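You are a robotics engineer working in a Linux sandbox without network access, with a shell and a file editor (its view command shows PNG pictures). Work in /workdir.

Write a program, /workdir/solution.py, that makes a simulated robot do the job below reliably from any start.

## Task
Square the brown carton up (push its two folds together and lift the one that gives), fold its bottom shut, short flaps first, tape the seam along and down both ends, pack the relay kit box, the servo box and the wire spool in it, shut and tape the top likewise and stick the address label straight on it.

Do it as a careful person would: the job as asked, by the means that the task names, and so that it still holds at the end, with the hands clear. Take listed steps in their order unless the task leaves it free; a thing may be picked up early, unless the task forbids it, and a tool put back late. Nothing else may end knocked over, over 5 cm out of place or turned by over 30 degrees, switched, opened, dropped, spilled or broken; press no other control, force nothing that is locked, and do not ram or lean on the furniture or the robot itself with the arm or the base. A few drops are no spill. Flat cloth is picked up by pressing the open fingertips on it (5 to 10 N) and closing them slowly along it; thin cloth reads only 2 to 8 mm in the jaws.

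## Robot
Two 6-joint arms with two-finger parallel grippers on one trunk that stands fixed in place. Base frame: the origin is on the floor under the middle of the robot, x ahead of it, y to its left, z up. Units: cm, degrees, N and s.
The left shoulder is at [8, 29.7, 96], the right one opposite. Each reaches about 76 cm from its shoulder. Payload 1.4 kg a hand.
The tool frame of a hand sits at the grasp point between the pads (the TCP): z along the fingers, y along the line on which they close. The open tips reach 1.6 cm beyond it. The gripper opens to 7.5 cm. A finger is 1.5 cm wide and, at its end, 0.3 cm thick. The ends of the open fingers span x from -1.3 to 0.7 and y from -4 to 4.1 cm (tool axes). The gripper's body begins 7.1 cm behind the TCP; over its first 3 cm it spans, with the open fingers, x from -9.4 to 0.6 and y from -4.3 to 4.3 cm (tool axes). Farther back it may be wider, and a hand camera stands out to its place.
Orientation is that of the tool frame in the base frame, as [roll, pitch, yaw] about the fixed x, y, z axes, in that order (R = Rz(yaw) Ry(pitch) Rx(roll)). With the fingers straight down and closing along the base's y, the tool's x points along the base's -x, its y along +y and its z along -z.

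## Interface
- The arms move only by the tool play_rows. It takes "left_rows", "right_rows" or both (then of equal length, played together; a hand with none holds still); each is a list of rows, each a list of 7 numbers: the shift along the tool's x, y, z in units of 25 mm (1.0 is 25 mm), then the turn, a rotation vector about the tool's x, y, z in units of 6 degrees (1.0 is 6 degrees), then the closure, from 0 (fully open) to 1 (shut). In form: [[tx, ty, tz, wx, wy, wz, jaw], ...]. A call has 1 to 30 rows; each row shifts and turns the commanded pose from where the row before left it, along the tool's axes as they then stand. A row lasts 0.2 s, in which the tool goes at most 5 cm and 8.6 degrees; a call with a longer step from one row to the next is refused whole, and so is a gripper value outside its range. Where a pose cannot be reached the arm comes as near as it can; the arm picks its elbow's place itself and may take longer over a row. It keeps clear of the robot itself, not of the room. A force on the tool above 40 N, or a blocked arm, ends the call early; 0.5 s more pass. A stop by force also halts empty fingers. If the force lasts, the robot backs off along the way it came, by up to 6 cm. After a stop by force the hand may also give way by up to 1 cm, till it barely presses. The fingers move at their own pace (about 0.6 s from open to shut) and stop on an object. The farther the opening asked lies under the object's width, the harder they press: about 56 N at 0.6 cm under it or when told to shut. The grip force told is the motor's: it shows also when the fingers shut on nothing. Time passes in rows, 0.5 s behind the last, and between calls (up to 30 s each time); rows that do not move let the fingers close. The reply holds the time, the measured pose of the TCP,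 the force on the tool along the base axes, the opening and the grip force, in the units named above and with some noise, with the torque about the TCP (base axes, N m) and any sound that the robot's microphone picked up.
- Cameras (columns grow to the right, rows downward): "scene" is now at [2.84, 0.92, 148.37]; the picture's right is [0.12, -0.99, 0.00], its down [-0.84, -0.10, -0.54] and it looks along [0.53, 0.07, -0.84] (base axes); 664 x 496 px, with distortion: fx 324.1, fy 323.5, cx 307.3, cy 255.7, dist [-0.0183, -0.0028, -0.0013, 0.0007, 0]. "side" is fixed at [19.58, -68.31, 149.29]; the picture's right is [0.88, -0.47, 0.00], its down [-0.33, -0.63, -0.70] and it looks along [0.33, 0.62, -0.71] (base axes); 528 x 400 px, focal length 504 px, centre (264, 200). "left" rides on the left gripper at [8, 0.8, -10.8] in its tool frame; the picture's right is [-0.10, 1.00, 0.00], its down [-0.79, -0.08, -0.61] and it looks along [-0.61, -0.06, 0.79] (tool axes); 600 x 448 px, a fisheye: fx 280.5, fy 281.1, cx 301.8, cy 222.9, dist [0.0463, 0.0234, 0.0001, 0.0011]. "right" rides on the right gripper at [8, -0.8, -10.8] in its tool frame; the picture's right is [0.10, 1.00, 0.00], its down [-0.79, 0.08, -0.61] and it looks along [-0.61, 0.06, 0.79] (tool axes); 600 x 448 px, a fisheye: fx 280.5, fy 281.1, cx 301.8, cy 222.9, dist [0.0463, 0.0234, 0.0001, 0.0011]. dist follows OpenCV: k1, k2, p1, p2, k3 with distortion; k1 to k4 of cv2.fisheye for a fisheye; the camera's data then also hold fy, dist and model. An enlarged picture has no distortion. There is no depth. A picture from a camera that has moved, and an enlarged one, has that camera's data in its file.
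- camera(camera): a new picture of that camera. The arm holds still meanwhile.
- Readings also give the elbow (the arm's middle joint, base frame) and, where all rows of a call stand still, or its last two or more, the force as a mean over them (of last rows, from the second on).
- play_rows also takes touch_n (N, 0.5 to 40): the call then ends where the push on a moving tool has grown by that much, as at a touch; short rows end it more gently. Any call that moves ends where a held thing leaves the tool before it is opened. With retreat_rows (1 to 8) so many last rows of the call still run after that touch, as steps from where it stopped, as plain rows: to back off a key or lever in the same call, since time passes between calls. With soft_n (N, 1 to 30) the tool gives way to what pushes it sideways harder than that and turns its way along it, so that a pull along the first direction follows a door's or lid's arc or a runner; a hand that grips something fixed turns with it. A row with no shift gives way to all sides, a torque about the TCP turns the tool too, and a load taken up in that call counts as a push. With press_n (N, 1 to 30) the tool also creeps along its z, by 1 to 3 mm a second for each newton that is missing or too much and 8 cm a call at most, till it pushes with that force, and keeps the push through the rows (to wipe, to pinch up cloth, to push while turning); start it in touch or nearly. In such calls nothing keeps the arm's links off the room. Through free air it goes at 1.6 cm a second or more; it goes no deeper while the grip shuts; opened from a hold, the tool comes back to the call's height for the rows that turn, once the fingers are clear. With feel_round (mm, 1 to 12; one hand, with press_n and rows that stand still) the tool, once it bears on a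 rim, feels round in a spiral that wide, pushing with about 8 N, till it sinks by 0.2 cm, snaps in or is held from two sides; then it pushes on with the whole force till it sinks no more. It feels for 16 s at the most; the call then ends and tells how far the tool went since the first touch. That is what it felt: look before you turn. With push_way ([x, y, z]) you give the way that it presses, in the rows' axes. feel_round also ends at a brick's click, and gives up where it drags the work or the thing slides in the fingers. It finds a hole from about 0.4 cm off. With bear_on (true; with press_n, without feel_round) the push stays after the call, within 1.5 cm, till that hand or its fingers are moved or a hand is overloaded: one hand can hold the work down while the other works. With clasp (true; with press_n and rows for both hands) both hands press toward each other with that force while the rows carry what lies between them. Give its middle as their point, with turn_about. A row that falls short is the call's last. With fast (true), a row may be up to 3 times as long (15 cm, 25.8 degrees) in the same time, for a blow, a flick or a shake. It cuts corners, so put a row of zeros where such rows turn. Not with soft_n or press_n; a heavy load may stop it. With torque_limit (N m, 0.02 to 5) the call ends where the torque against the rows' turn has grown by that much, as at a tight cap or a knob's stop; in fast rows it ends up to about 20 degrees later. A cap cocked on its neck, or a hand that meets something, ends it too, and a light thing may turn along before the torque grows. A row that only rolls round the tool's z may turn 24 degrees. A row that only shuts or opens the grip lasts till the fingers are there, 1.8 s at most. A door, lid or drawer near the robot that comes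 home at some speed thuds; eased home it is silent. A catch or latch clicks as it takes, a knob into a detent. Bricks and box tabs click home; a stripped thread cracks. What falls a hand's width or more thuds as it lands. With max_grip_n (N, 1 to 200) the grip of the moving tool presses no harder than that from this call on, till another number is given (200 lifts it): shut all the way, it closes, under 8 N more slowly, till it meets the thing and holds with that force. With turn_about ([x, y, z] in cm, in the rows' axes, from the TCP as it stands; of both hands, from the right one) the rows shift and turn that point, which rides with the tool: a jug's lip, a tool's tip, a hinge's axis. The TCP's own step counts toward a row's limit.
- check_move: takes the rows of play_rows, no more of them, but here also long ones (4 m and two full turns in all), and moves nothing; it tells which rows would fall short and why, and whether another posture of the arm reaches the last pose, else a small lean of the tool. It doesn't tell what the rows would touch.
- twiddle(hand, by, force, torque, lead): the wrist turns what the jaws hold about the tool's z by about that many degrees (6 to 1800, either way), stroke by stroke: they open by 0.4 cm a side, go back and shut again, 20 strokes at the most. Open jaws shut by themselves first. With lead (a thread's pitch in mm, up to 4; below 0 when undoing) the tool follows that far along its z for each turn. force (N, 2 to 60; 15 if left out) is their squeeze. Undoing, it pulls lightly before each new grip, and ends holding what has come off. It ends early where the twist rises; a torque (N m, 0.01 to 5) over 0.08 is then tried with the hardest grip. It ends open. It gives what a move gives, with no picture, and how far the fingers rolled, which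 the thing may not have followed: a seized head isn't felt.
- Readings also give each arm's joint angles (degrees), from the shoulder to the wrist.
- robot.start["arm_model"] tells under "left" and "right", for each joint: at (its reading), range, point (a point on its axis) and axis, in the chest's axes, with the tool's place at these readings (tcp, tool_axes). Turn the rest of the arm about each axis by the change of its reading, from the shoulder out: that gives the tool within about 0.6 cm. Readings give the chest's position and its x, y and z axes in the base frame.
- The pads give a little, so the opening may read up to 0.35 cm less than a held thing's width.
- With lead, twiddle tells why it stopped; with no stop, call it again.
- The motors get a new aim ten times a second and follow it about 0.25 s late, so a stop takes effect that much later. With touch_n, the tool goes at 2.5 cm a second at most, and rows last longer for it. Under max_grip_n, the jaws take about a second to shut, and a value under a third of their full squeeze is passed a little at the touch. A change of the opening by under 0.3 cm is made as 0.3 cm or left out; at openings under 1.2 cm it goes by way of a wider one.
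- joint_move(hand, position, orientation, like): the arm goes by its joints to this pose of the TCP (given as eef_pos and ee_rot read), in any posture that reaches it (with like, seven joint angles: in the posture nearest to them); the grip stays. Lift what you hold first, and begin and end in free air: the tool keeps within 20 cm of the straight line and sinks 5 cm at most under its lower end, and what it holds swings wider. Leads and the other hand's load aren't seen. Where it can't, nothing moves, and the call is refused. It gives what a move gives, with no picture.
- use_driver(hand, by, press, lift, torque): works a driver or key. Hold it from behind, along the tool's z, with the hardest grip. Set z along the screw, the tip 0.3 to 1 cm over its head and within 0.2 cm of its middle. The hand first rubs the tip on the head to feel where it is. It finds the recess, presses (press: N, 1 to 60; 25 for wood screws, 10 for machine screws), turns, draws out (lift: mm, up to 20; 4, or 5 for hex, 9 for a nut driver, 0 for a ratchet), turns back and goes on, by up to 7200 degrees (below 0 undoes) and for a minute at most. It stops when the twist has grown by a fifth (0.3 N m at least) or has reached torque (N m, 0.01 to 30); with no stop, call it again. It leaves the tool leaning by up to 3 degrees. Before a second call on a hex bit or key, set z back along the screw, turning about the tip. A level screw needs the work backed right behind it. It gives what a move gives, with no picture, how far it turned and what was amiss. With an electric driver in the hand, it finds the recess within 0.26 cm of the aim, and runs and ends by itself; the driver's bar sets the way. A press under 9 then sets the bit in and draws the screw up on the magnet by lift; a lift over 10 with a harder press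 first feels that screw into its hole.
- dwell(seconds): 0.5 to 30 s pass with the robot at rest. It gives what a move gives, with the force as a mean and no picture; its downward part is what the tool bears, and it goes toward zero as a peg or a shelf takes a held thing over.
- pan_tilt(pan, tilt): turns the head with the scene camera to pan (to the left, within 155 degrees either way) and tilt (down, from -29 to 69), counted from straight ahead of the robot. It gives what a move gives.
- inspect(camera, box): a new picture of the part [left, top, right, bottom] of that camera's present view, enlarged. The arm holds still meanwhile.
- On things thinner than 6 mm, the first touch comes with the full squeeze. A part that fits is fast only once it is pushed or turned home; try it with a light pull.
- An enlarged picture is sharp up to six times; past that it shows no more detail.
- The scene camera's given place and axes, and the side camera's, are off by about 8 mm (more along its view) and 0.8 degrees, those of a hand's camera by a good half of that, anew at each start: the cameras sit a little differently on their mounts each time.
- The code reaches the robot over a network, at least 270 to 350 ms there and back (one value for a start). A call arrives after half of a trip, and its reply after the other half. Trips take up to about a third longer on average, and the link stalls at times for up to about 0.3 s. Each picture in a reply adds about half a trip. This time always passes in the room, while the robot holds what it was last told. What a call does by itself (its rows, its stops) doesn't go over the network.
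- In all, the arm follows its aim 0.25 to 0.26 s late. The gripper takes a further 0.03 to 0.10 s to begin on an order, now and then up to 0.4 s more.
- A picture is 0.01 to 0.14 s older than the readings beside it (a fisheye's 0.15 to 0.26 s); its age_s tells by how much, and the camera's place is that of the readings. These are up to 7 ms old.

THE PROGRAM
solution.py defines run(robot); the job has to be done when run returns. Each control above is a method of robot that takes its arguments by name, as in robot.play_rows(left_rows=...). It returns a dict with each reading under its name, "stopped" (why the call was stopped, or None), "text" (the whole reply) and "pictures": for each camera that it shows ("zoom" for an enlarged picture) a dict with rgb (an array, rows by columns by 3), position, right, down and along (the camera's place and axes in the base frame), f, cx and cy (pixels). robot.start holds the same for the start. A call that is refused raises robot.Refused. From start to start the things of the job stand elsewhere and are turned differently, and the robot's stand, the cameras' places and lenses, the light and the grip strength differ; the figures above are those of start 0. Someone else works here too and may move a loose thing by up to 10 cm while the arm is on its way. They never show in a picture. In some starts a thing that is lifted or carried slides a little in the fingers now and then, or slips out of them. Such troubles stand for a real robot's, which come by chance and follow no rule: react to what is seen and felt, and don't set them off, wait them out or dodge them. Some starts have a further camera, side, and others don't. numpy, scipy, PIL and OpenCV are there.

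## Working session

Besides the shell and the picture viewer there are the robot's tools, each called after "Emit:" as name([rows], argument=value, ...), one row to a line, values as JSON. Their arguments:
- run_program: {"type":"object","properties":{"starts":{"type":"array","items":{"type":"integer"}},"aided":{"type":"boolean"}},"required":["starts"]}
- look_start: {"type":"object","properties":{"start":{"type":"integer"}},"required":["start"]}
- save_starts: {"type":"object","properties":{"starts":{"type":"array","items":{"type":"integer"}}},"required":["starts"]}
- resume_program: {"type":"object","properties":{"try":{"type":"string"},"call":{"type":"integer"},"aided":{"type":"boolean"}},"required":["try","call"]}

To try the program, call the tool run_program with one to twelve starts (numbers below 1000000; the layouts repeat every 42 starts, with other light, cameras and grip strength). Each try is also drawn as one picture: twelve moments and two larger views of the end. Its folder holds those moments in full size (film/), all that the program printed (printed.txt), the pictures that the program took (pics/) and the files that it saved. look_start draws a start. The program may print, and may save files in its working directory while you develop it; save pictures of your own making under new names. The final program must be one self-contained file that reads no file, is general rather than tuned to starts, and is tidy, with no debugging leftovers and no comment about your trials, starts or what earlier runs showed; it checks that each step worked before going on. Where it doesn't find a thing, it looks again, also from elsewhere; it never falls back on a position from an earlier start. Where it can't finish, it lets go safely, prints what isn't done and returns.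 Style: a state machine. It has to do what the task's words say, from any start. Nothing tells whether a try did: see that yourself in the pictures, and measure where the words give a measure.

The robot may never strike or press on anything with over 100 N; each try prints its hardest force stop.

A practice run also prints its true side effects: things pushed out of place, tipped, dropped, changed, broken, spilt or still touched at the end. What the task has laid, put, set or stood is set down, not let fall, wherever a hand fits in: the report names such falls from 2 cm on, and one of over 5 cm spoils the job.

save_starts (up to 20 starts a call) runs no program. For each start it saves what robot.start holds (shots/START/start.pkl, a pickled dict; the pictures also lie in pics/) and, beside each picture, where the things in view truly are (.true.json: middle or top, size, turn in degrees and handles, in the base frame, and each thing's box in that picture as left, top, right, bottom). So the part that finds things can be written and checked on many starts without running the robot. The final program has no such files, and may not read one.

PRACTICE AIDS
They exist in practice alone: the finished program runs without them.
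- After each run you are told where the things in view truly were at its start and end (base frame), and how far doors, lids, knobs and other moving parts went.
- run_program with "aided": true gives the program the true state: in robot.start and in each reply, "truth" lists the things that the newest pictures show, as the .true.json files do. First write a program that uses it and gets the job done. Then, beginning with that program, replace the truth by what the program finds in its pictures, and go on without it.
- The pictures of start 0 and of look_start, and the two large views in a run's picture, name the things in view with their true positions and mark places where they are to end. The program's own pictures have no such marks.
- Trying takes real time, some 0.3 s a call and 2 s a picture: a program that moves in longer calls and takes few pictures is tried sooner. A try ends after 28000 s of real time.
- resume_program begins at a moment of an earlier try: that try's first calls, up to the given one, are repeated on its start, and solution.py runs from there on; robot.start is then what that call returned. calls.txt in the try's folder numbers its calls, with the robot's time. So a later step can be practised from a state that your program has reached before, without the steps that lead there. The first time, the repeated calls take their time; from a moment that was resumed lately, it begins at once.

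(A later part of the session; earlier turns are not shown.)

```bash
cd /workdir; ls; ls runs | tail -30
```

```text
dev
pics
runs
shots
solution.py
src
start0
tools
view
015_start11
016_start11
017_start11
017_start53
017_start95
018_start11
018_start53
019_start11
020_start11
021_start11
022_start11
023_start11
024_start11
025_start11
026_start11
027_start37
028_start11
029_start11
030_start11
031_start11
032_start11
033_start11
034_start11
035_start11
036_start11
037_start11
038_start11
039_start11
040_start11
041_start11
```

```bash
cd /workdir; cat src/a_geom.py src/b_arm.py src/c_motion.py
```

```text
import re

import cv2
import numpy as np
from scipy import ndimage, optimize
from scipy.spatial.transform import Rotation

X, Y, Z = np.eye(3)
LEFT, RIGHT = 'left', 'right'
HANDS = (LEFT, RIGHT)
SIGN = {LEFT: 1, RIGHT: -1}
OTHER = {LEFT: RIGHT, RIGHT: LEFT}


class Failed(Exception):
    """A step did not work."""


# ---------------------------------------------------------------- geometry (cm, degrees)

def vec(*values):
    return np.array(values, float)


def unit(v):
    return v / np.linalg.norm(v, axis=-1, keepdims=True)


def cos(a):
    return np.cos(np.radians(a))


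def sin(a):
    return np.sin(np.radians(a))


def wrap(a, period=360):
    return (a + period / 2) % period - period / 2


def heading(v):
    return float(np.degrees(np.arctan2(v[1], v[0])))


def turn(rotvec):
    return Rotation.from_rotvec(np.radians(rotvec)).as_matrix()


def rotvec(R):
    return np.degrees(Rotation.from_matrix(R).as_rotvec())


def rot(axis, angle):
    """Rotations about a coordinate axis (0, 1, 2); the angle may be an array."""
    angle = np.asarray(angle, float)
    R = np.zeros(angle.shape + (3, 3))
    i, j = (axis + 1) % 3, (axis + 2) % 3
    R[..., axis, axis] = 1
    R[..., i, i] = R[..., j, j] = cos(angle)
    R[..., j, i] = sin(angle)
    R[..., i, j] = -sin(angle)
    return R


def rx(angle):
    return rot(0, angle)


def ry(angle):
    return rot(1, angle)


def rz(angle):
    return rot(2, angle)


def grid(*axes):
    """All combinations of the given values, one array for each axis."""
    return [a.ravel().astype(float) for a in np.meshgrid(*axes, indexing='ij')]


def steps_between(a, b, step, angle):
    need = max(np.linalg.norm(b[0] - a[0]) / step, np.linalg.norm(rotvec(a[1].T @ b[1])) / angle)
    return max(1, int(np.ceil(need - 1e-9)))


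def between(a, b, count):
    """Poses from just after a up to b."""
    w = rotvec(a[1].T @ b[1])
    return [(a[0] + (b[0] - a[0]) * k / count, a[1] @ turn(w * k / count)) for k in range(1, count + 1)]


class Box:
    """An oriented box; with `corner` its upright edges are rounded."""

    def __init__(self, centre, half, R=np.eye(3), corner=0.0):
        self.centre, self.half, self.R, self.corner = np.array(centre, float), np.array(half, float), R, corner

    def distance(self, points):
        d = np.abs((points - self.centre) @ self.R) - self.half
        flat = np.hypot(np.maximum(d[..., 0] + self.corner, 0), np.maximum(d[..., 1] + self.corner, 0))
        flat += np.minimum(np.maximum(d[..., 0], d[..., 1]) + self.corner, 0) - self.corner
        return np.hypot(np.maximum(flat, 0), np.maximum(d[..., 2], 0)) + np.minimum(np.maximum(flat, d[..., 2]), 0)


def gap(balls, boxes):
    """Least distance between each set of balls (..., n, 4) and the boxes."""
    least = np.full(balls.shape[:-2], 50.0)
    for box in boxes:
        least = np.minimum(least, (box.distance(balls[..., :3]) - balls[..., 3]).min(-1))
    return least


def ball_gap(balls, others):
    d = np.linalg.norm(balls[..., :, None, :3] - others[..., None, :, :3], axis=-1)
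    return (d - balls[..., :, None, 3] - others[..., None, :, 3]).min((-1, -2))


# ---------------------------------------------------------------- the arms: kinematics and shape

LIMITS = np.array([[-148, 173], [-88, 118], [2, 175], [-88, 88], [2, 178], [-118, 118]], float)
STIFFNESS = vec(280, 280, 280, 13.5, 13.5, 13.5)        # of the joints, N m / rad
LEVERS = vec(55, 55, 45, 30, 25, 18)                    # cm that the hand sweeps per radian of a joint
TIP = vec(0, 0, 1.6)                                    # the fingertips in the tool frame
DOWN = np.diag([-1.0, 1.0, -1.0])                       # fingers down, hand camera toward the robot
PLATE = Box([0, 0, 81.5], [15.5, 45, 5.3])              # the arms stand on it
FINGER = np.array([(.4, .15, 1.4, .25), (-.3, .15, 1.4, .25), (.4, .35, 0, .4), (-1.4, .35, 0, .4),
                   (.1, .7, -2, .75), (-1.4, .7, -2, .75), (-2.8, .7, -2, .75), (-.3, 1.2, -4.2, 1.2),
                   (-2.8, 1.2, -4.2, 1.2), (-5.3, 1.2, -4.2, 1.2), (-7.8, 1.4, -5.8, 1.3)])
PALM = np.array([(x, y, -7.5, 1.5) for x in (-8, -5.5, -3, -.4) for y in (-3.1, 0, 3.1)]
                + [(-4.2, 0, z, 2.9) for z in (-10.5, -13.5, -16.6)] + [(-7.7, 0, -9.5, 1.8)]
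                + [(x, 0, -12.2, .9) for x in (0, 2, 4, 6)] + [(9, 0, -12, 1.9)])
TIP_BALLS = 8                                           # so many leading balls of a hand are its fingertips


def shoulder_base(hand):
    return vec(6, 30 * SIGN[hand], 96)


def forward(hand, q):
    """Joint points, joint axes, TCP and tool axes for joint angles (..., 6)."""
    q, s = np.asarray(q, float), SIGN[hand]
    a = [q[..., k, None] for k in range(6)]
    out = cos(a[0]) * X - s * sin(a[0]) * Y
    across = np.cross(Z, out)
    base = shoulder_base(hand) + 0 * out
    shoulder = base + 2 * out
    elbow = shoulder + 26.4 * (sin(a[1]) * out + cos(a[1]) * Z)
    fore = a[1] + a[2]
    wrist = elbow + 24.5 * (sin(fore) * out + cos(fore) * Z) + 6 * (sin(fore) * Z - cos(fore) * out)
    pitch = fore + a[3] - 90
    link, up = cos(pitch) * out - sin(pitch) * Z, sin(pitch) * out + cos(pitch) * Z
    hub = wrist + 7.4 * link
    z = sin(a[4]) * link - s * cos(a[4]) * across
    x = -cos(a[5]) * up + s * sin(a[5]) * np.cross(z, up)
    points = np.stack([base, shoulder, elbow, wrist, hub, hub], -2)
    axes = np.stack([-s * Z + 0 * out, across, across, across, s * up, -s * z], -2)
    return points, axes, hub + 16.63 * z + 4.4 * x, np.stack([x, np.cross(z, x), z], -1)


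def inverse(hand, p, R):
    """Joint angles for tool poses, and how many degrees they keep from the joints' ends."""
    s, x, z = SIGN[hand], R[..., 0], R[..., 2]
    hub = p - 4.4 * x - 16.63 * z - shoulder_base(hand)
    radius = np.hypot(hub[..., 0], hub[..., 1])
    out = hub * vec(1, 1, 0) / radius[..., None]
    pitch = np.arctan2(-z[..., 2], (z * out).sum(-1))
    side = np.arcsin(np.clip((z * np.cross(Z, out)).sum(-1), -1, 1))
    r, h = radius - 2 - 7.4 * np.cos(pitch), hub[..., 2] + 7.4 * np.sin(pitch)
    upper, fore = 26.4, np.hypot(24.5, 6)
    bend = np.arccos(np.clip((r * r + h * h - upper ** 2 - fore ** 2) / (2 * upper * fore), -1, 1))
    q2 = np.arctan2(r, h) - np.arctan2(fore * np.sin(bend), upper + fore * np.cos(bend))
    q4 = bend + np.arctan2(6, 24.5)
    x0 = -np.sin(pitch)[..., None] * out - np.cos(pitch)[..., None] * Z
    roll = np.arctan2((x * np.cross(z, x0)).sum(-1), (x * x0).sum(-1))
    q = np.degrees(np.stack([-s * np.arctan2(hub[..., 1], hub[..., 0]), q2, q4,
                             wrap(np.pi / 2 + pitch - q2 - q4, 2 * np.pi), np.pi / 2 + s * side, -s * roll], -1))
    stretch = 8 * (upper + fore - 0.5 - np.hypot(r, h))
    return q, np.minimum(joint_room(q), stretch)


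def joint_room(q):
    return np.minimum(q - LIMITS[:, 0], LIMITS[:, 1] - q).min(-1)


def hand_balls(opening, load=()):
    finger = FINGER + vec(0, opening / 2, 0, 0)
    both = np.stack([finger, finger * vec(1, -1, 1, 1)], 1).reshape(-1, 4)
    return np.vstack([both, PALM, np.reshape(load, (-1, 4))])


def arm_balls(hand, q, opening=0.0, load=()):
    """Balls (..., n, 4) that cover the hand, what it carries, and the arm."""
    points, axes, p, R = forward(hand, q)
    local = hand_balls(opening, load)
    shoulder, elbow, wrist, hub = (points[..., k, :] for k in (1, 2, 3, 4))
    across, up = axes[..., 1, :], SIGN[hand] * axes[..., 4, :]
    crook = elbow + 6 * np.cross(unit(wrist - elbow), across)
    links = [(hub + k * up, 3.2) for k in (4, 7)] + [(wrist + k * across, 3.3) for k in (-1.5, 1.5)]
    links += [((wrist + hub) / 2 + 5 * up, 3.0)]
    links += [(crook + (wrist - crook) * k, 3.7) for k in (0, .2, .4, .6, .8)]
    links += [(shoulder + (elbow - shoulder) * k, 4.3) for k in (.2, .4, .6, .8, 1)]
    centres = np.concatenate([p[..., None, :] + local[:, :3] @ np.swapaxes(R, -1, -2),
                              np.stack([c for c, _ in links], -2)], -2)
    radii = np.r_[local[:, 3], [r for _, r in links]]
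    return np.concatenate([centres, np.broadcast_to(radii[:, None], centres.shape[:-1] + (1,))], -1)


def pressing(hand, pose, force, at=TIP):
    """The pose to command so that the soft joints stand at `pose` while the point `at` pushes with `force`."""
    q = inverse(hand, *pose)[0]
    points, axes, p, R = forward(hand, q)
    torque = np.cross(axes, (p + R @ at - points) / 100) @ np.asarray(force, float)
    return forward(hand, q + np.degrees(torque / STIFFNESS))[2:]


def pointing(yaw, pitch, roll=0):
    """Tool axes with the fingers toward `yaw`, `pitch` below level; at roll 0 the hand camera is underneath."""
    return rz(yaw) @ ry(np.asarray(pitch) - 90) @ DOWN @ rz(roll)


def tip_at(point, R):
    return point - R @ TIP, R


# ---------------------------------------------------------------- moving the arms

class Arms:
    """Keeps the commanded poses, plans ways round obstacles and plays them as rows."""

    def __init__(self, robot, obstacles):
        self.robot, self.obstacles, self.reply = robot, obstacles, robot.start
        self.aim = {hand: self.pose(hand) for hand in HANDS}
        self.jaw = {hand: 0.0 for hand in HANDS}
        self.load = {hand: () for hand in HANDS}
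        self.random = np.random.default_rng(0)

    def pose(self, hand):
        R = Rotation.from_euler('xyz', self.reply[hand + '_ee_rot'], degrees=True).as_matrix()
        return np.array(self.reply[hand + '_eef_pos']), R

    def point(self, hand, local=TIP):
        p, R = self.pose(hand)
        return p + R @ local

    def opening(self, hand):
        return self.reply[hand + '_grip_width']

    def balls(self, hand):
        return arm_balls(hand, inverse(hand, *self.pose(hand))[0], self.opening(hand), self.load[hand])

    def play(self, paths, jaws=None, jaws_over=(0, 0), **options):
        """Plays lists of poses for one or both hands; the jaws change over the given share of them.

        Returns whether every row ran."""
        count = max(len(path) for path in paths.values())
        before, rows = dict(self.jaw), {}
        self.jaw.update(jaws or {})
        for hand, path in paths.items():
            paths[hand] = path = [self.aim[hand]] + path + path[-1:] * (count - len(path))
            jaw = np.interp(np.arange(1, count + 1) / count, np.add(jaws_over, [-1e-6, 0]), [before[hand], self.jaw[hand]])
            rows[hand] = [[*map(float, a[1].T @ (b[0] - a[0]) / 2.5), *map(float, rotvec(a[1].T @ b[1]) / 6), float(j)]
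                          for a, b, j in zip(path, path[1:], jaw)]
            self.aim[hand] = path[-1]
        for first in range(0, count, 30):
            self.reply = self.robot.play_rows(**{h + '_rows': r[first:first + 30] for h, r in rows.items()}, **options)
            stopped = self.reply['stopped']
            if stopped or 'out of reach' in self.reply['text']:
                row = re.search(r'on the row (\d+)', stopped or '')
                for hand, path in paths.items():
                    self.aim[hand] = self.pose(hand)
                    if row:
                        self.aim[hand] = self._stop_on(path, min(first + int(row.group(1)), count), self.aim[hand][0])
                return False
        return True

    @staticmethod
    def _stop_on(path, row, place):
        start, way = path[max(0, row - 4)][0], path[row][0] - path[max(0, row - 4)][0]
        return start + way * ((place - start) @ way) / max(way @ way, 1e-9), path[row][1]

    def follow(self, stations, step=2.5, jaws=None, **options):
        """Goes in straight lines through stations, each a dict of poses for the hands that move."""
        last, paths = dict(self.aim), {hand: [] for hand in stations[0]}
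        for station in stations:
            count = max(steps_between(last[hand], station[hand], step, 3 * min(step, 2.5)) for hand in paths)
            for hand in paths:
                paths[hand] += between(last[hand], station[hand], count)
            last = station
        return self.play(paths, jaws, **options)

    def line(self, hand, *poses, jaw=None, **options):
        return self.follow([{hand: pose} for pose in poses], jaws=None if jaw is None else {hand: jaw}, **options)

    def shift(self, hand, by, **options):
        return self.line(hand, (self.aim[hand][0] + by, self.aim[hand][1]), **options)

    def grip(self, hand, jaw, rows=4, **options):
        self.play({hand: [self.aim[hand]] * rows}, {hand: jaw}, **options)
        return self.opening(hand)

    def travel(self, hand, goal, jaw=None, room=2.0):
        """Goes to a pose by a way that keeps clear of everything."""
        opening = self.opening(hand) if jaw is None else max(self.opening(hand), 7.5 * (1 - jaw))
        end, spare = inverse(hand, *goal)
        if spare < 0:
            raise Failed('a pose is out of reach')
        for _ in range(3):
            way = self._find_way(hand, inverse(hand, *self.aim[hand])[0], end, opening, room)
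            path = [self.aim[hand]]
            for a, b in zip(way, way[1:]):
                count = max(1, int(np.abs(np.radians(b - a) * LEVERS).max() / 6))
                while True:
                    poses = list(zip(*forward(hand, np.linspace(a, b, count + 1))[2:]))
                    if all(steps_between(u, v, 4.2, 8.2) == 1 for u, v in zip(poses, poses[1:])):
                        break
                    count += 1 + count // 6
                path += poses[1:] + poses[-1:]
            late = 1 - 2 / max(len(path) - 1, 2)
            if self.play({hand: path[1:]}, None if jaw is None else {hand: jaw}, (late, late)):
                return
            room += 1
        raise Failed('the %s arm is blocked' % hand)

    def _find_way(self, hand, start, end, opening, room):
        boxes, other = self.obstacles() + [PLATE], self.balls(OTHER[hand])[TIP_BALLS::2] + vec(0, 0, 0, 1)

        def gaps(q):
            balls = arm_balls(hand, q, opening, self.load[hand])
            return np.stack([gap(balls, [box]) for box in boxes] + [ball_gap(balls, other)], -1)

        def sweep(a, b):
            return np.linalg.norm(np.radians(b - a) * LEVERS, axis=-1)

        ends = [(q, gaps(q) - 0.3) for q in (start, end)]

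        def free(a, b):
            q = np.linspace(a, b, 2 + int(sweep(a, b) / 1.5))
            need = np.minimum(room, np.minimum(*[g + 0.1 * sweep(e, q)[:, None] for e, g in ends]))
            return bool((gaps(q) >= need).all())

        if free(start, end):
            return [start, end]
        trees = [[(start, None)], [(end, None)]]
        for attempt in range(1500):
            tree, opposite = trees[attempt % 2], trees[1 - attempt % 2]
            root = tree[self.random.integers(len(tree))][0]
            target = root + self.random.normal(size=6) * vec(1, 1, 1, 1.5, 1.5, 2) * self.random.uniform(3, 25)
            if attempt < 8:
                p, R = forward(hand, tree[0][0])[2:]
                target = inverse(hand, p + (4 + 2 * attempt) * (Z if attempt % 4 < 2 else -R[:, 2]), R)[0]
            target = np.clip(target, LIMITS[:, 0] + 6, LIMITS[:, 1] - 6)
            target[2], target[4] = max(target[2], 30), np.clip(target[4], 15, 165)
            near = min(tree, key=lambda node: sweep(node[0], target))
            if not free(near[0], target):
                continue
            tree.append((target, near))
            meet = min(opposite, key=lambda node: sweep(node[0], target))
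            if free(target, meet[0]):
                way = self._branch(tree[-1])[::-1] + self._branch(meet)
                way = way[::-1] if attempt % 2 else way
                short = [0]
                while short[-1] < len(way) - 1:
                    here = short[-1]
                    short.append(next(k for k in range(len(way) - 1, here, -1) if k == here + 1 or free(way[here], way[k])))
                return [way[k] for k in short]
        raise Failed('no free way for the %s arm' % hand)

    @staticmethod
    def _branch(node):
        way = []
        while node:
            way.append(node[0])
            node = node[1]
        return way


def room_for(hand, p, R, boxes, opening=0.0, load=(), skip=0):
    """For candidate courses of poses (n, steps), how much room the tightest pose leaves (cm; 6 degrees of a joint count as 1)."""
    p = np.broadcast_to(p, np.broadcast_shapes(p.shape, R.shape[:-1]))
    q, spare = inverse(hand, p, R)
    room = np.minimum(spare, 82 - np.abs(q[..., 4] - 90)).min(-1) / 6
    good = np.flatnonzero(room > 0)
    for part in np.array_split(good, 1 + len(good) * q.shape[-2] // 3000):
        balls = arm_balls(hand, q[part], opening, load)[..., skip:, :]
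        room[part] = np.minimum(room[part], gap(balls, boxes + [PLATE]).min(-1))
    return room
```

```bash
cd /workdir; cat dev/d.py dev/ex.py dev/mock.py solution.py
```

```text
"""development helpers on top of prog.py"""
import sys,os,glob,pickle,time
sys.path[:0]=['/workdir/dev','/workdir/tools']
from prog import *
import prog, cam as _cam
np.set_printoptions(precision=2,suppress=True,linewidth=170,legacy='1.25')
A=vec
def startno():
    m=re.search(r'start(\d+)',os.getcwd()); return int(m.group(1)) if m else 0
def sig(r): return np.r_[r['time_s']/5,r['left_eef_pos'],r['right_eef_pos'],r['left_grip_width'],r['right_grip_width']]
def saved(r):
    best=(.6,None)
    for f in sorted(glob.glob('/workdir/runs/*_start%d/state2.pkl'%startno())):
        with open(f,'rb') as fh:
            while True:
                try: e=pickle.load(fh)
                except EOFError: break
                d=np.abs(e[0]-sig(r)).max()
                if d<=best[0]+1e-6: best=(d,e[1])
    return best[1]
ENV11=dict(table=Box([55,-10,64],[30,60,10]),feeder=Box([57.5,12.5,77.8],[7.2,6,3.8]),roll=Box([49.1,-43.6,77],[5.3,5.3,3],corner=5.3),handle=Box([36.6,-47.2,76.5],[6.3,1.1,2.5]),
 nose=Box([57,-47,77],[4.5,3,2.8]),relay=Box([50.6,24.2,75.5],[4.1,2.6,1.5],rz(-28)),servo=Box([30.6,17.1,75.7],[3.2,2.3,1.7],rz(8)),spool=Box([39.3,26,75.6],[2.6,2.6,1.6]),
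 leaflet=Box([80,-21,84],[10,21,10]),wall=Box([40,70,100],[100,12,100]))
class Dev(Arms):
    def __init__(s,robot):
        s.env=dict(ENV11); s.mem={}; s.n=0
        Arms.__init__(s,robot,lambda:list(s.env.values()))
        s.jaw={h:(1.0 if s.reply[h+'_grip_force']>3 else float(np.clip(1-s.opening(h)/7.5,0,1))) for h in HANDS}
        if s.reply['time_s']>0:
            e=saved(s.reply)
            if e: s.aim,s.jaw,s.load,s.env,s.mem=e
            else: print('NO SAVED STATE')
    def play(s,paths,jaws=None,*a,**kw):
        for h,P in paths.items():
            m=inverse(h,np.array([p for p,_ in P]),np.array([R for _,R in P]))[1].min()
            if m<1: print('MARGIN',h,round(m,1))
        ok=Arms.play(s,paths,jaws,*a,**kw)
        if not ok and 'as was asked' not in (s.reply['stopped'] or ''): print('STOP',(s.reply['stopped'] or [l for l in s.reply['text'].split('\n') if 'reach' in l][0])[:170])
        for l in s.reply['text'].split('\n'):
            if 'sound' in l or 'hear' in l: print('  |',l[:150])
        with open('state2.pkl','ab') as f: pickle.dump((sig(s.reply),(s.aim,s.jaw,s.load,s.env,s.mem)),f)
        return ok
    def show(s,tag,hands=HANDS):
        for h in ([hands] if isinstance(hands,str) else hands):
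            p,R=s.pose(h); c,C=s.aim[h]
            print(tag,h[0],'t=%.0f'%s.reply['time_s'],'tip',s.point(h),'err',p-c,rotvec(R@C.T).round(1),'F',s.reply[h+'_force'],'w',s.opening(h))
    def truth(s,tag,cams=('scene',),full=(),quiet=False):
        T={}
        for c in cams:
            s.pic=s.robot.camera(camera=c)
            for t in s.pic.get('truth',[]): T[t['name']]=t
        o=tag
        for n,t in sorted(T.items()):
            if 'now' in t and abs(t['now'])>1.5 and n not in('brown carton back wall','brown carton right wall'): o+=' %s:%.0f'%(''.join(w[0] for w in n.split()[2:]),t['now'])
        l,r=T.get('brown carton left wall'),T.get('brown carton right wall')
        if l and r:
            c=(np.array(l['centre'])+r['centre'])/2; d=unit(np.array(l['centre'])-r['centre']); a=unit(np.array(l['axis']))
            o+=' c %s ax %s L %.0f Lz %.2f'%(c.round(1),a,heading(d),d[2]); s.mem['c']=(c,a,d)
            Rb=np.c_[a,d,np.cross(a,d)]; s.env['carton']=Box(c,[12.7,10.9,7.9],Rb)
        elif 'brown carton' in T: o+=' C %s'%T['brown carton']['centre']
        known=('brown carton','relay','servo','wire','address','label f','leaflet','red tape gun')
        for n,t in T.items():
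            if not n.startswith(known) or (full and n.startswith(full)): o+='\n     '+' '.join(str(v) for k,v in t.items() if k not in('box','size'))
        if not quiet: print(o)
        s.T=T; s.mem['T']=T; return s.mem.get('c')
    def zoom(s,c,P,rad):
        pic=s.robot.camera(camera=c)['pictures'][c]
        u=_cam.project(pic,np.array(P,float)); r=rad*pic['f']/np.linalg.norm(np.array(P)-pic['position']); Hh,W=pic['rgb'].shape[:2]
        return s.robot.inspect(camera=c,box=[int(v) for v in [max(0,u[0]-r),max(0,u[1]-r*.75),min(W,u[0]+r),min(Hh,u[1]+r*.75)]])
from d import *
def others(b): return [v for k,v in b.env.items() if k!='carton']
def park(b,hands=HANDS):
    for h in hands: b.travel(h,tip_at(A(32,28*SIGN[h],101),pointing(-20*SIGN[h],60)))
def yaw_by_flap(b,c1,psi1,ks=(0,90,180,270),ztop=99.1):
    c,a,d=b.truth('pre',quiet=True); psi0=heading(-d)
    t=np.linspace(0,1,5); F=rz(psi0+(psi1-psi0)*t); Cc=c+(A(*c1,c[2])-c)*t[:,None]
    best=(-9,)
    for h in HANDS:
        k,al,lean,fl=grid(ks,(-3,0,3),range(-60,61,10),(0,180))
        half=np.where(k%180==0,10.8,7.8); G=rz(k-90)
        P=(G@np.stack([al,half,0*k+ztop-1.7-c[2]],-1)[...,None])[...,0]; Rl=G@ry(lean)@DOWN@rz(fl)
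        p=Cc[None]+np.einsum('tij,nj->nti',F,P); R=F[None]@Rl[:,None]
        r=np.minimum(np.minimum(room_for(h,p,R,others(b),3),room_for(h,p[:,:1],R[:,:1],[b.env['carton']],3,skip=22)),2)-np.abs(lean)/100; i=r.argmax(); print(h,r[i],k[i],al[i],lean[i],fl[i])
        if r[i]>best[0]: best=(r[i],h,p[i],R[i])
    _,h,p,R=best
    b.travel(h,(p[0]-4.5*R[0][:,2],R[0]),jaw=.5); b.line(h,(p[0],R[0]),step=1.5); b.grip(h,1)
    b.line(h,*zip(p+[0,0,.2],R),step=1.5); b.grip(h,.6); b.line(h,(p[-1]-4*R[-1][:,2]+[0,0,2],R[-1])); b.mem['c']=(Cc[-1],a,-rz(psi1)@X); b.env['carton']=Box(Cc[-1],[10.9,7.9,12.7],rz(psi1)); return b.truth('yawed')
def arc(hinge,n,ang,r=5.5):
    ang=np.array(ang,float)[:,None]; return hinge+r*(cos(ang)*Z-sin(ang)*n)+.4*(cos(ang)*n+sin(ang)*Z)
def choose(b,h,P,n,boxes,lean=.3):
    yaw,pit,roll=grid(range(-180,180,15),range(30,91,10),range(-90,91,30)); R=pointing(yaw,pit,roll)
    ok=R[:,:,2]@n<-lean; yaw,pit,roll,R=yaw[ok],pit[ok],roll[ok],R[ok]
    r=room_for(h,P[None]-(R@TIP)[:,None],R[:,None],others(b)+boxes,0,skip=8)
    i=r.argmax(); print(h,round(r[i],1),yaw[i],pit[i],roll[i]); return R[i]
BETA=20; UG=3.
def gripR(beta=BETA,flip=-1):
    z=A(sin(beta),0,-cos(beta)); y=A(0,flip,0); return np.c_[np.cross(y,z),y,z]
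GB=np.array([(x,0,0,2) for x in (-4.5,-1.5)]+[(12.6+3*cos(a),3.2+3*sin(a),0,2.9) for a in range(0,360,60)]+[(19.5,-1,0,2.6),(23.45,-2.2,1.5,1.3),(23.45,-2.2,-1.5,1.3)],float)
def gload(): return np.c_[(GB[:,:3]-[UG,0,0])@gripR(),GB[:,3]]
ROLLER=A(23.45-UG,-2.2,0)@gripR(); COG=A(12-UG,1.5,0)@gripR()
def gunG(psi,e): return rz(psi)@ry(e)@rx(90)
def gun(P,psi,e): R=gunG(psi,e)@gripR(); return A(*P)-R@ROLLER,R
def gcmd(P,psi,e,f=(0,0,0),W=6.5):
    p,R=gun(P,psi,e); _,R1=pressing('right',(p,R),[0,0,W],COG)
    return pressing('right',(p,R1),f,ROLLER)
def gtrue(b):
    t=b.T.get('red tape gun')
    if not t: return None
    d=np.array(t['centre'])-t['handles'][0]; e=np.degrees(np.arctan2(-d[2],np.hypot(d[0],d[1])))+10.8
    return np.array(t['handles'][0])+gunG(t['yaw'],e)@A(23.45,-2.2,0),t['yaw'],round(e),t['tilt']
def gmeas(b):
    p,R=b.pose('right'); G=R@gripR().T; return p+R@ROLLER,round(heading(np.cross(Z,G[:,2]))),round(np.degrees(np.arctan2(-G[2,0],G[2,1]))),round(np.degrees(np.arcsin(G[2,2])))
def get_gun(b):
    h='right'; roll=A(49.1,-43.6,76.6); P=lambda yaw:(roll+rz(yaw)@A(-9.2,-3.2,0),pointing(yaw,90))
    p,R=P(2); b.travel(h,(p+[0,0,6],R),jaw=.2); b.line(h,(p,R),step=1.5); b.grip(h,1)
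    b.line(h,*[(P(y)[0]+[0,0,.5],P(y)[1]) for y in (2,20,40,57)],step=1.5); b.line(h,P(57)); b.grip(h,.2); b.shift(h,[0,0,8])
    for k in ('roll','handle','nose'): b.env.pop(k)
    b.truth('turned',('scene','side'),quiet=True); t=b.T.get('red tape gun',dict(yaw=53,handles=[[44.5,-55.2,76.9]])); G=rz(t['yaw']+4); p=np.array(t['handles'][0])+G@[2.8,-.3,-.2]; R=G@gripR()
    b.travel(h,(p-7*R[:,2],R)); b.line(h,(p,R),step=1.5); print('gun',b.grip(h,1)); b.load[h]=gload(); b.shift(h,[0,0,10],step=1.5)

def panel(hinge,n,ang,half,ln=7.5):
    u=cos(ang)*Z-sin(ang)*n; w=np.cross(Z,n); return Box(hinge+u*ln/2,[half,ln/2,.17],np.c_[w,u,np.cross(w,u)])
def choose2(b,h,hinge,n,half,angs,r,boxes):
    yaw,pit,roll=grid(range(-180,180,15),range(30,91,10),range(-105,106,15)); R=pointing(yaw,pit,roll); sc=np.full(len(R),3.); P=arc(hinge,n,angs,r)
    for x,an in zip(P,angs):
        k=np.flatnonzero(sc>0); p=(x-R[k]@TIP)[:,None]; B=others(b)+boxes+[panel(hinge,n,an,half)]
        q,m=inverse(h,p[:,0],R[k]); ok=m>0; sc[k[~ok]]=-1; k=k[ok]; S=arm_balls(h,q[ok])
        sc[k]=np.minimum.reduce([sc[k],m[ok]/6,gap(S[:,22:],B),3*gap(S[:,8:22],B)+.5])
    i=sc.argmax(); print(h,round(sc[i],1),yaw[i],pit[i],roll[i]); return R[i]
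def fold_long(b,ztop=91.5):
    c,a,d=b.truth('pre',quiet=True); top=A(c[0],c[1],ztop); w=np.cross(Z,d); w*=np.sign(w[1])
    H={h:top+SIGN[h]*w*7.6+[0,0,.25] for h in HANDS}; N={h:SIGN[h]*w for h in HANDS}; R={}
    for h in HANDS:
        B=[Box(top+[0,0,-5],[10.5,7.5,5],np.c_[d,w,Z]),Box(top-N[h]*11,[30,10,40],np.c_[d,w,Z])]
        R[h]=choose2(b,h,H[h],N[h],10.5,[-20,0,45,90],5,B)
        b.travel(h,tip_at(arc(H[h],N[h],[-20])[0]+N[h],R[h]),jaw=1)
    def go(*ang,**k): b.follow([{h:tip_at(arc(H[h],N[h],[x],5)[0],R[h]) for h in HANDS} for x in ang],step=1.2,**k)
    go(-5,20); go(45); b.truth('45'); b.show('45'); go(70,88,96); b.robot.dwell(seconds=15); b.truth('long down'); b.show('down'); go(60,30,0); b.truth('long back')

def pinch(b,s,ztop=91.5,wd=2.2,hold=3):
    c,a,d=b.truth('pre',quiet=True); w=np.cross(Z,d); top=A(c[0],c[1],ztop); F=np.c_[d,w,Z]; n=s*d; hinge=top+n*10.6; best=(-9,)
    longs=[Box(top+k*7.65*w+[0,0,-1],[10.5,.2,8.7],F) for k in (1,-1)]
    for h in HANDS:
        off,lean,fl=grid(np.arange(-5,5.1,.5),range(-25,26,5),(0,180)); R=F@rx(lean)@DOWN@rz(90+fl)
        P=np.stack([hinge-n*1.8+[0,0,3],hinge-n*1.8+[0,0,-3],hinge-n*.7+[0,0,-3]]); p=P[None]+off[:,None,None]*w-(R@TIP)[:,None]
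        r=room_for(h,p,R[:,None],others(b)+longs,7); i=r.argmax()
        if r[i]>best[0]: best=(r[i],h,p[i],R[i],off[i],lean[i],fl[i])
    r,h,p,R=best[:4]; print(h,r,best[4:])
    b.travel(h,(p[0]+[0,0,5],R),jaw=.05) if inverse(h,p[0]+[0,0,5],R)[1]>0 else b.travel(h,(p[0],R),jaw=.05)
    b.line(h,(p[0],R),(p[1],R),step=1.2); b.truth('in')
    b.line(h,(p[2],R),step=.15,jaw=1-wd/7.5,jaws_over=(0,1)); b.robot.dwell(seconds=hold); b.truth('pinched'); b.show('p',h)
    b.line(h,(p[1],R),step=.3,jaw=.05,jaws_over=(0,1)); b.line(h,(p[0]+[0,0,1],R),step=1.5); b.truth('out')
"""dry run of solution.py from a saved state: python3 dev/mock.py RUNDIR [time_s]"""
import sys,os,pickle,runpy,json,glob,tempfile
sys.path.insert(0,'/workdir/dev')
import d
from d import *
run=sys.argv[1]; E=[]
with open(run+'/state2.pkl','rb') as fh:
    while True:
        try: E.append(pickle.load(fh))
        except EOFError: break
e=E[-1] if len(sys.argv)<3 else min(E,key=lambda e:abs(e[0][0]*5-float(sys.argv[2])))
T0=dict(e[1][4].get('T',{}))
class Robot:
    class Refused(Exception): pass
    def __init__(s):
        s.P=dict(e[1][0]); s.j=dict(e[1][1]); s.t=1; s.start=s.rep()
    def rep(s):
        r=dict(time_s=s.t,stopped=None,text='',pictures={})
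        for h in HANDS:
            r[h+'_eef_pos']=list(s.P[h][0]); r[h+'_ee_rot']=list(Rotation.from_matrix(s.P[h][1]).as_euler('xyz',degrees=True)); r[h+'_grip_width']=7.5*(1-s.j[h]); r[h+'_grip_force']=0; r[h+'_force']=[0,0,0]; r[h+'_torque']=[0,0,0]
        return r
    def play_rows(s,**k):
        for h in HANDS:
            for w in k.get(h+'_rows',[]):
                assert np.linalg.norm(w[:3])<=2.001 and np.linalg.norm(w[3:6])<=8.6/6,w
                p,R=s.P[h]; s.P[h]=(p+R@w[:3]*2.5,R@turn(np.array(w[3:6])*6)); s.j[h]=w[6]; s.t+=.2
        return s.rep()
    def dwell(s,seconds): return s.rep()
    def camera(s,camera): return dict(truth=[t for t in T0.values() if 'carton' not in t['name']],pictures={})
d.saved=lambda r:e[1]; d.Dev.zoom=lambda *a:None
if 'T' not in e[1][4]: e[1][4]['T']={}
os.chdir(tempfile.mkdtemp())
runpy.run_path('/workdir/solution.py')['run'](Robot())
import sys; sys.path.insert(0,'/workdir/dev')
from ex import *
def run(robot):
    b=Dev(robot); c,a,d=b.mem['c']; psi=heading(-d); w=np.cross(Z,-d); top=A(c[0],c[1],92.2); h='right'; log=[]
    def rep(tag,tr=False):
        qa=inverse(h,*b.aim[h])[0]; qm=inverse(h,*b.pose(h))[0]; p,R=b.pose(h)
        s='%s dq %s dp %s'%(tag,(qm-qa).round(1),(p-b.aim[h][0]).round(1))
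        if tr:
            b.truth('',('side','scene'),quiet=True); g=gtrue(b); m=gmeas(b)
            if g: s+=' true-meas %s e %s/%s tilt %s/%s hd %s'%((g[0]-m[0]).round(1),g[2],m[2],g[3]-90,m[3],(np.array(b.T['red tape gun']['handles'][0])-(p+R@(A(-UG,0,0)@gripR()))).round(1))
            log.append((b.aim[h],b.pose(h),b.T.get('red tape gun')))
        print(s)
    b.shift(h,-3*d+[0,0,3]); b.shift(h,[0,0,7])
    for P,e in ((top-12*d+[0,0,5],80),(top-12*d+[0,0,6],50),(top-4*d+[0,0,8],50),(top-12*d+[0,0,6],30),(top-12*d+[0,0,6],50),(top-12*d+[0,0,5],80)):
        b.line(h,gun(P,psi,e),step=1.5); rep('e%d'%e)
        b.reply=robot.dwell(seconds=2); rep('  +2')
        b.grip(h,1,10); rep('  rows',True)
    pickle.dump(log,open('log.pkl','wb'))
```

View /workdir/start0/pics/000_scene.png

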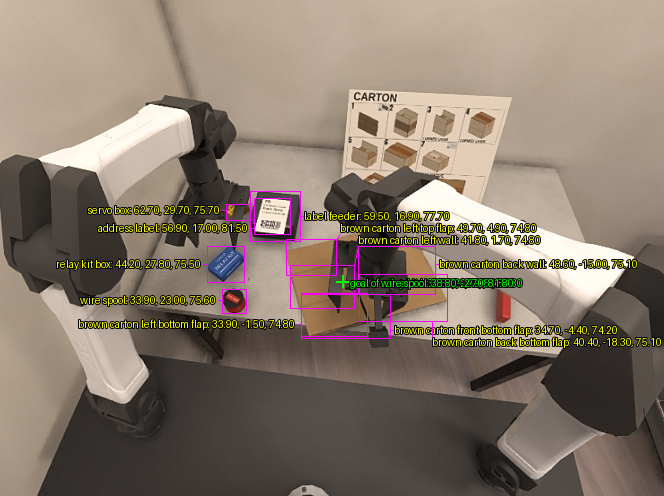

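```bash
cd /workdir; cat runs/040_start11/solution.py; cat runs/040_start11/printed.txt; ls runs/040_start11/pics | tail; tail -22 runs/040_start11/calls.txt | cut -c1-150; cat runs/039_start11/solution.py
```

```text
import sys; sys.path.insert(0,'/workdir/dev')
from ex import *
def run(robot):
    b=Dev(robot); c,a,d=b.mem['c']; psi=heading(-d); w=np.cross(Z,-d); top=A(c[0],c[1],92.2)
    p,R=b.aim['left']; t=p+R@TIP; b.line('left',tip_at(t,turn(7*d)@R),step=.5)
    def rep(tag,pic=False):
        b.truth(tag,('side',)); g=gtrue(b); m=gmeas(b); L=lambda P:A((P-top)@d,(P-top)@w,P[2]-92.2)
        print('    true',g and (L(g[0]),g[1:]),'meas',L(m[0]),m[1:],b.reply['right_force'])
        if pic: b.zoom('side',m[0]+[0,0,1],9)
    def G(s,z,e,f=(0,0,0),**k): b.line('right',gcmd(top+s*d+1.0*w+[0,0,z],psi,e,f),**k)
    G(-15,-2.5,80,step=1); rep('ready')
    G(-13,-2.5,80,step=.5); rep('touch')
    G(-13,-2.5,80,5*d,step=.5); rep('press',1)
    G(-13,0,80,5*d,step=.5); rep('up',1)
    G(-13,2.5,80,4*d,step=.5); rep('edge')
    G(-11,3,60,[0,0,-5],step=.5); rep('over',1)
    G(-5,2.5,55,[0,0,-8],step=.7); rep('top',1)
ready bbf:79 fbf:90 lbf:90 lw:87 rbf:92 c [ 46.8 -13.8  86.6] ax [0. 0. 1.] L 137 Lz 0.00
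    true (array([-14.05,   0.1 ,  -4.51]), (-32.0, 81, 92)) meas [-15.64   1.66  -3.47] (-42, 77, -3) [-8.8, 0.1, -7.7]
touch bbf:79 fbf:89 lbf:90 lw:87 rbf:92 c [ 46.8 -13.8  86.6] ax [0. 0. 1.] L 137 Lz 0.00
    true (array([-13.1 ,  -0.09,  -4.98]), (-38.0, 80, 91)) meas [-14.38   1.08  -4.08] (-42, 77, -1) [10.6, -2.3, -0.6]
  | heard: rip
press bbf:79 fbf:89 lbf:90 lw:87 rbf:92 c [ 46.8 -13.8  86.6] ax [0. 0. 1.] L 137 Lz -0.00
    true (array([-12.95,  -0.08,  -4.98]), (-38.0, 80, 91)) meas [-13.95   1.11  -4.18] (-42, 77, -1) [4.9, -3.2, -3.9]
  | heard: rip
up bbf:79 fbf:89 lbf:90 lw:87 rbf:92 c [ 46.6 -13.6  86.8] ax [-0.01  0.01  1.  ] L 137 Lz -0.02
    true (array([-12.63,  -0.06,  -2.7 ]), (-39.0, 81, 91)) meas [-13.67   1.1   -1.91] (-42, 77, -1) [0.5, -2.9, -8.6]
edge bbf:78 btf:-2 fbf:89 lbf:90 lw:88 rbf:91 c [ 46.6 -14.   86.6] ax [0. 0. 1.] L 137 Lz 0.00
    true (array([-12.44,   0.07,   0.3 ]), (-35.0, 81, 91)) meas [-13.4    1.28   1.07] (-42, 78, -2) [-6.1, -1.3, -9.1]
  | heard: rip
over bbf:74 btf:-4 fbf:89 lbf:90 lw:89 rbf:91 c [ 44.7 -14.2  86.6] ax [0. 0. 1.] L 130 Lz 0.00
    true (array([-11.84,  -2.42,  -1.69]), (-51.0, 60, 88)) meas [-12.59  -1.35  -0.55] (-46, 57, 2) [9.0, -2.9, 1.2]
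top bbf:76 btf:-4 fbf:88 lbf:90 lw:92 rbf:91 c [ 40.7 -11.9  86.6] ax [0. 0. 1.] L 134 Lz 0.00
    true (array([-7.25, -2.66, -1.82]), (-50.0, 52, 88)) meas [-7.48 -1.81 -0.8 ] (-47, 51, 2) [10.2, -1.5, 1.0]
264_side.json
264_side.png
265_zoom.json
265_zoom.png
268_side.json
268_side.png
269_side.json
269_side.png
270_zoom.json
270_zoom.png
199 464.7 s play_rows
200 465.1 s camera
201 467.0 s play_rows
202 467.3 s camera
203 470.0 s play_rows
204 470.4 s camera
205 470.9 s camera
206 471.5 s inspect
207 473.7 s play_rows
208 474.2 s camera
209 474.7 s camera
210 475.2 s inspect
211 477.6 s play_rows
212 477.9 s camera
213 482.4 s play_rows
214 482.8 s camera
215 483.3 s camera
216 483.8 s inspect
217 487.4 s play_rows
218 487.8 s camera
219 488.4 s camera
220 489.0 s inspect
import sys; sys.path.insert(0,'/workdir/dev')
from ex import *
def run(robot):
    b=Dev(robot)
    c,a,d=b.truth('pre'); top=A(c[0],c[1],92.2); psi=heading(-d); b.env['carton']=Box(c+[0,0,-1.5],[10.9,7.9,11.4],rz(psi))
    b.shift('left',[0,4,2]); b.travel('left',tip_at(top+7*d+[0,0,6.5],pointing(psi,35)),jaw=0)
    get_gun(b)
    b.line('left',tip_at(top+7*d+[0,0,1.5],pointing(psi,35)),step=1.); b.truth('touch'); b.show('touch','left')
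    b.line('left',pressing('left',tip_at(top+7*d+[0,0,0],pointing(psi,35)),[0,0,-10]),step=.7); c,a,d=b.truth('held'); b.show('held','left')
    top=A(c[0],c[1],92.2); psi=heading(-d); b.env['carton']=Box(c+[0,0,-3.5],[10.9,7.9,9.2],rz(psi))
    b.travel('right',gcmd(top-15*d+[0,0,-5],psi,80)); b.shift('right',[0,0,0]); b.truth('far',('scene','side')); print(top-15*d+[0,0,-5],psi,gmeas(b),gtrue(b))
```

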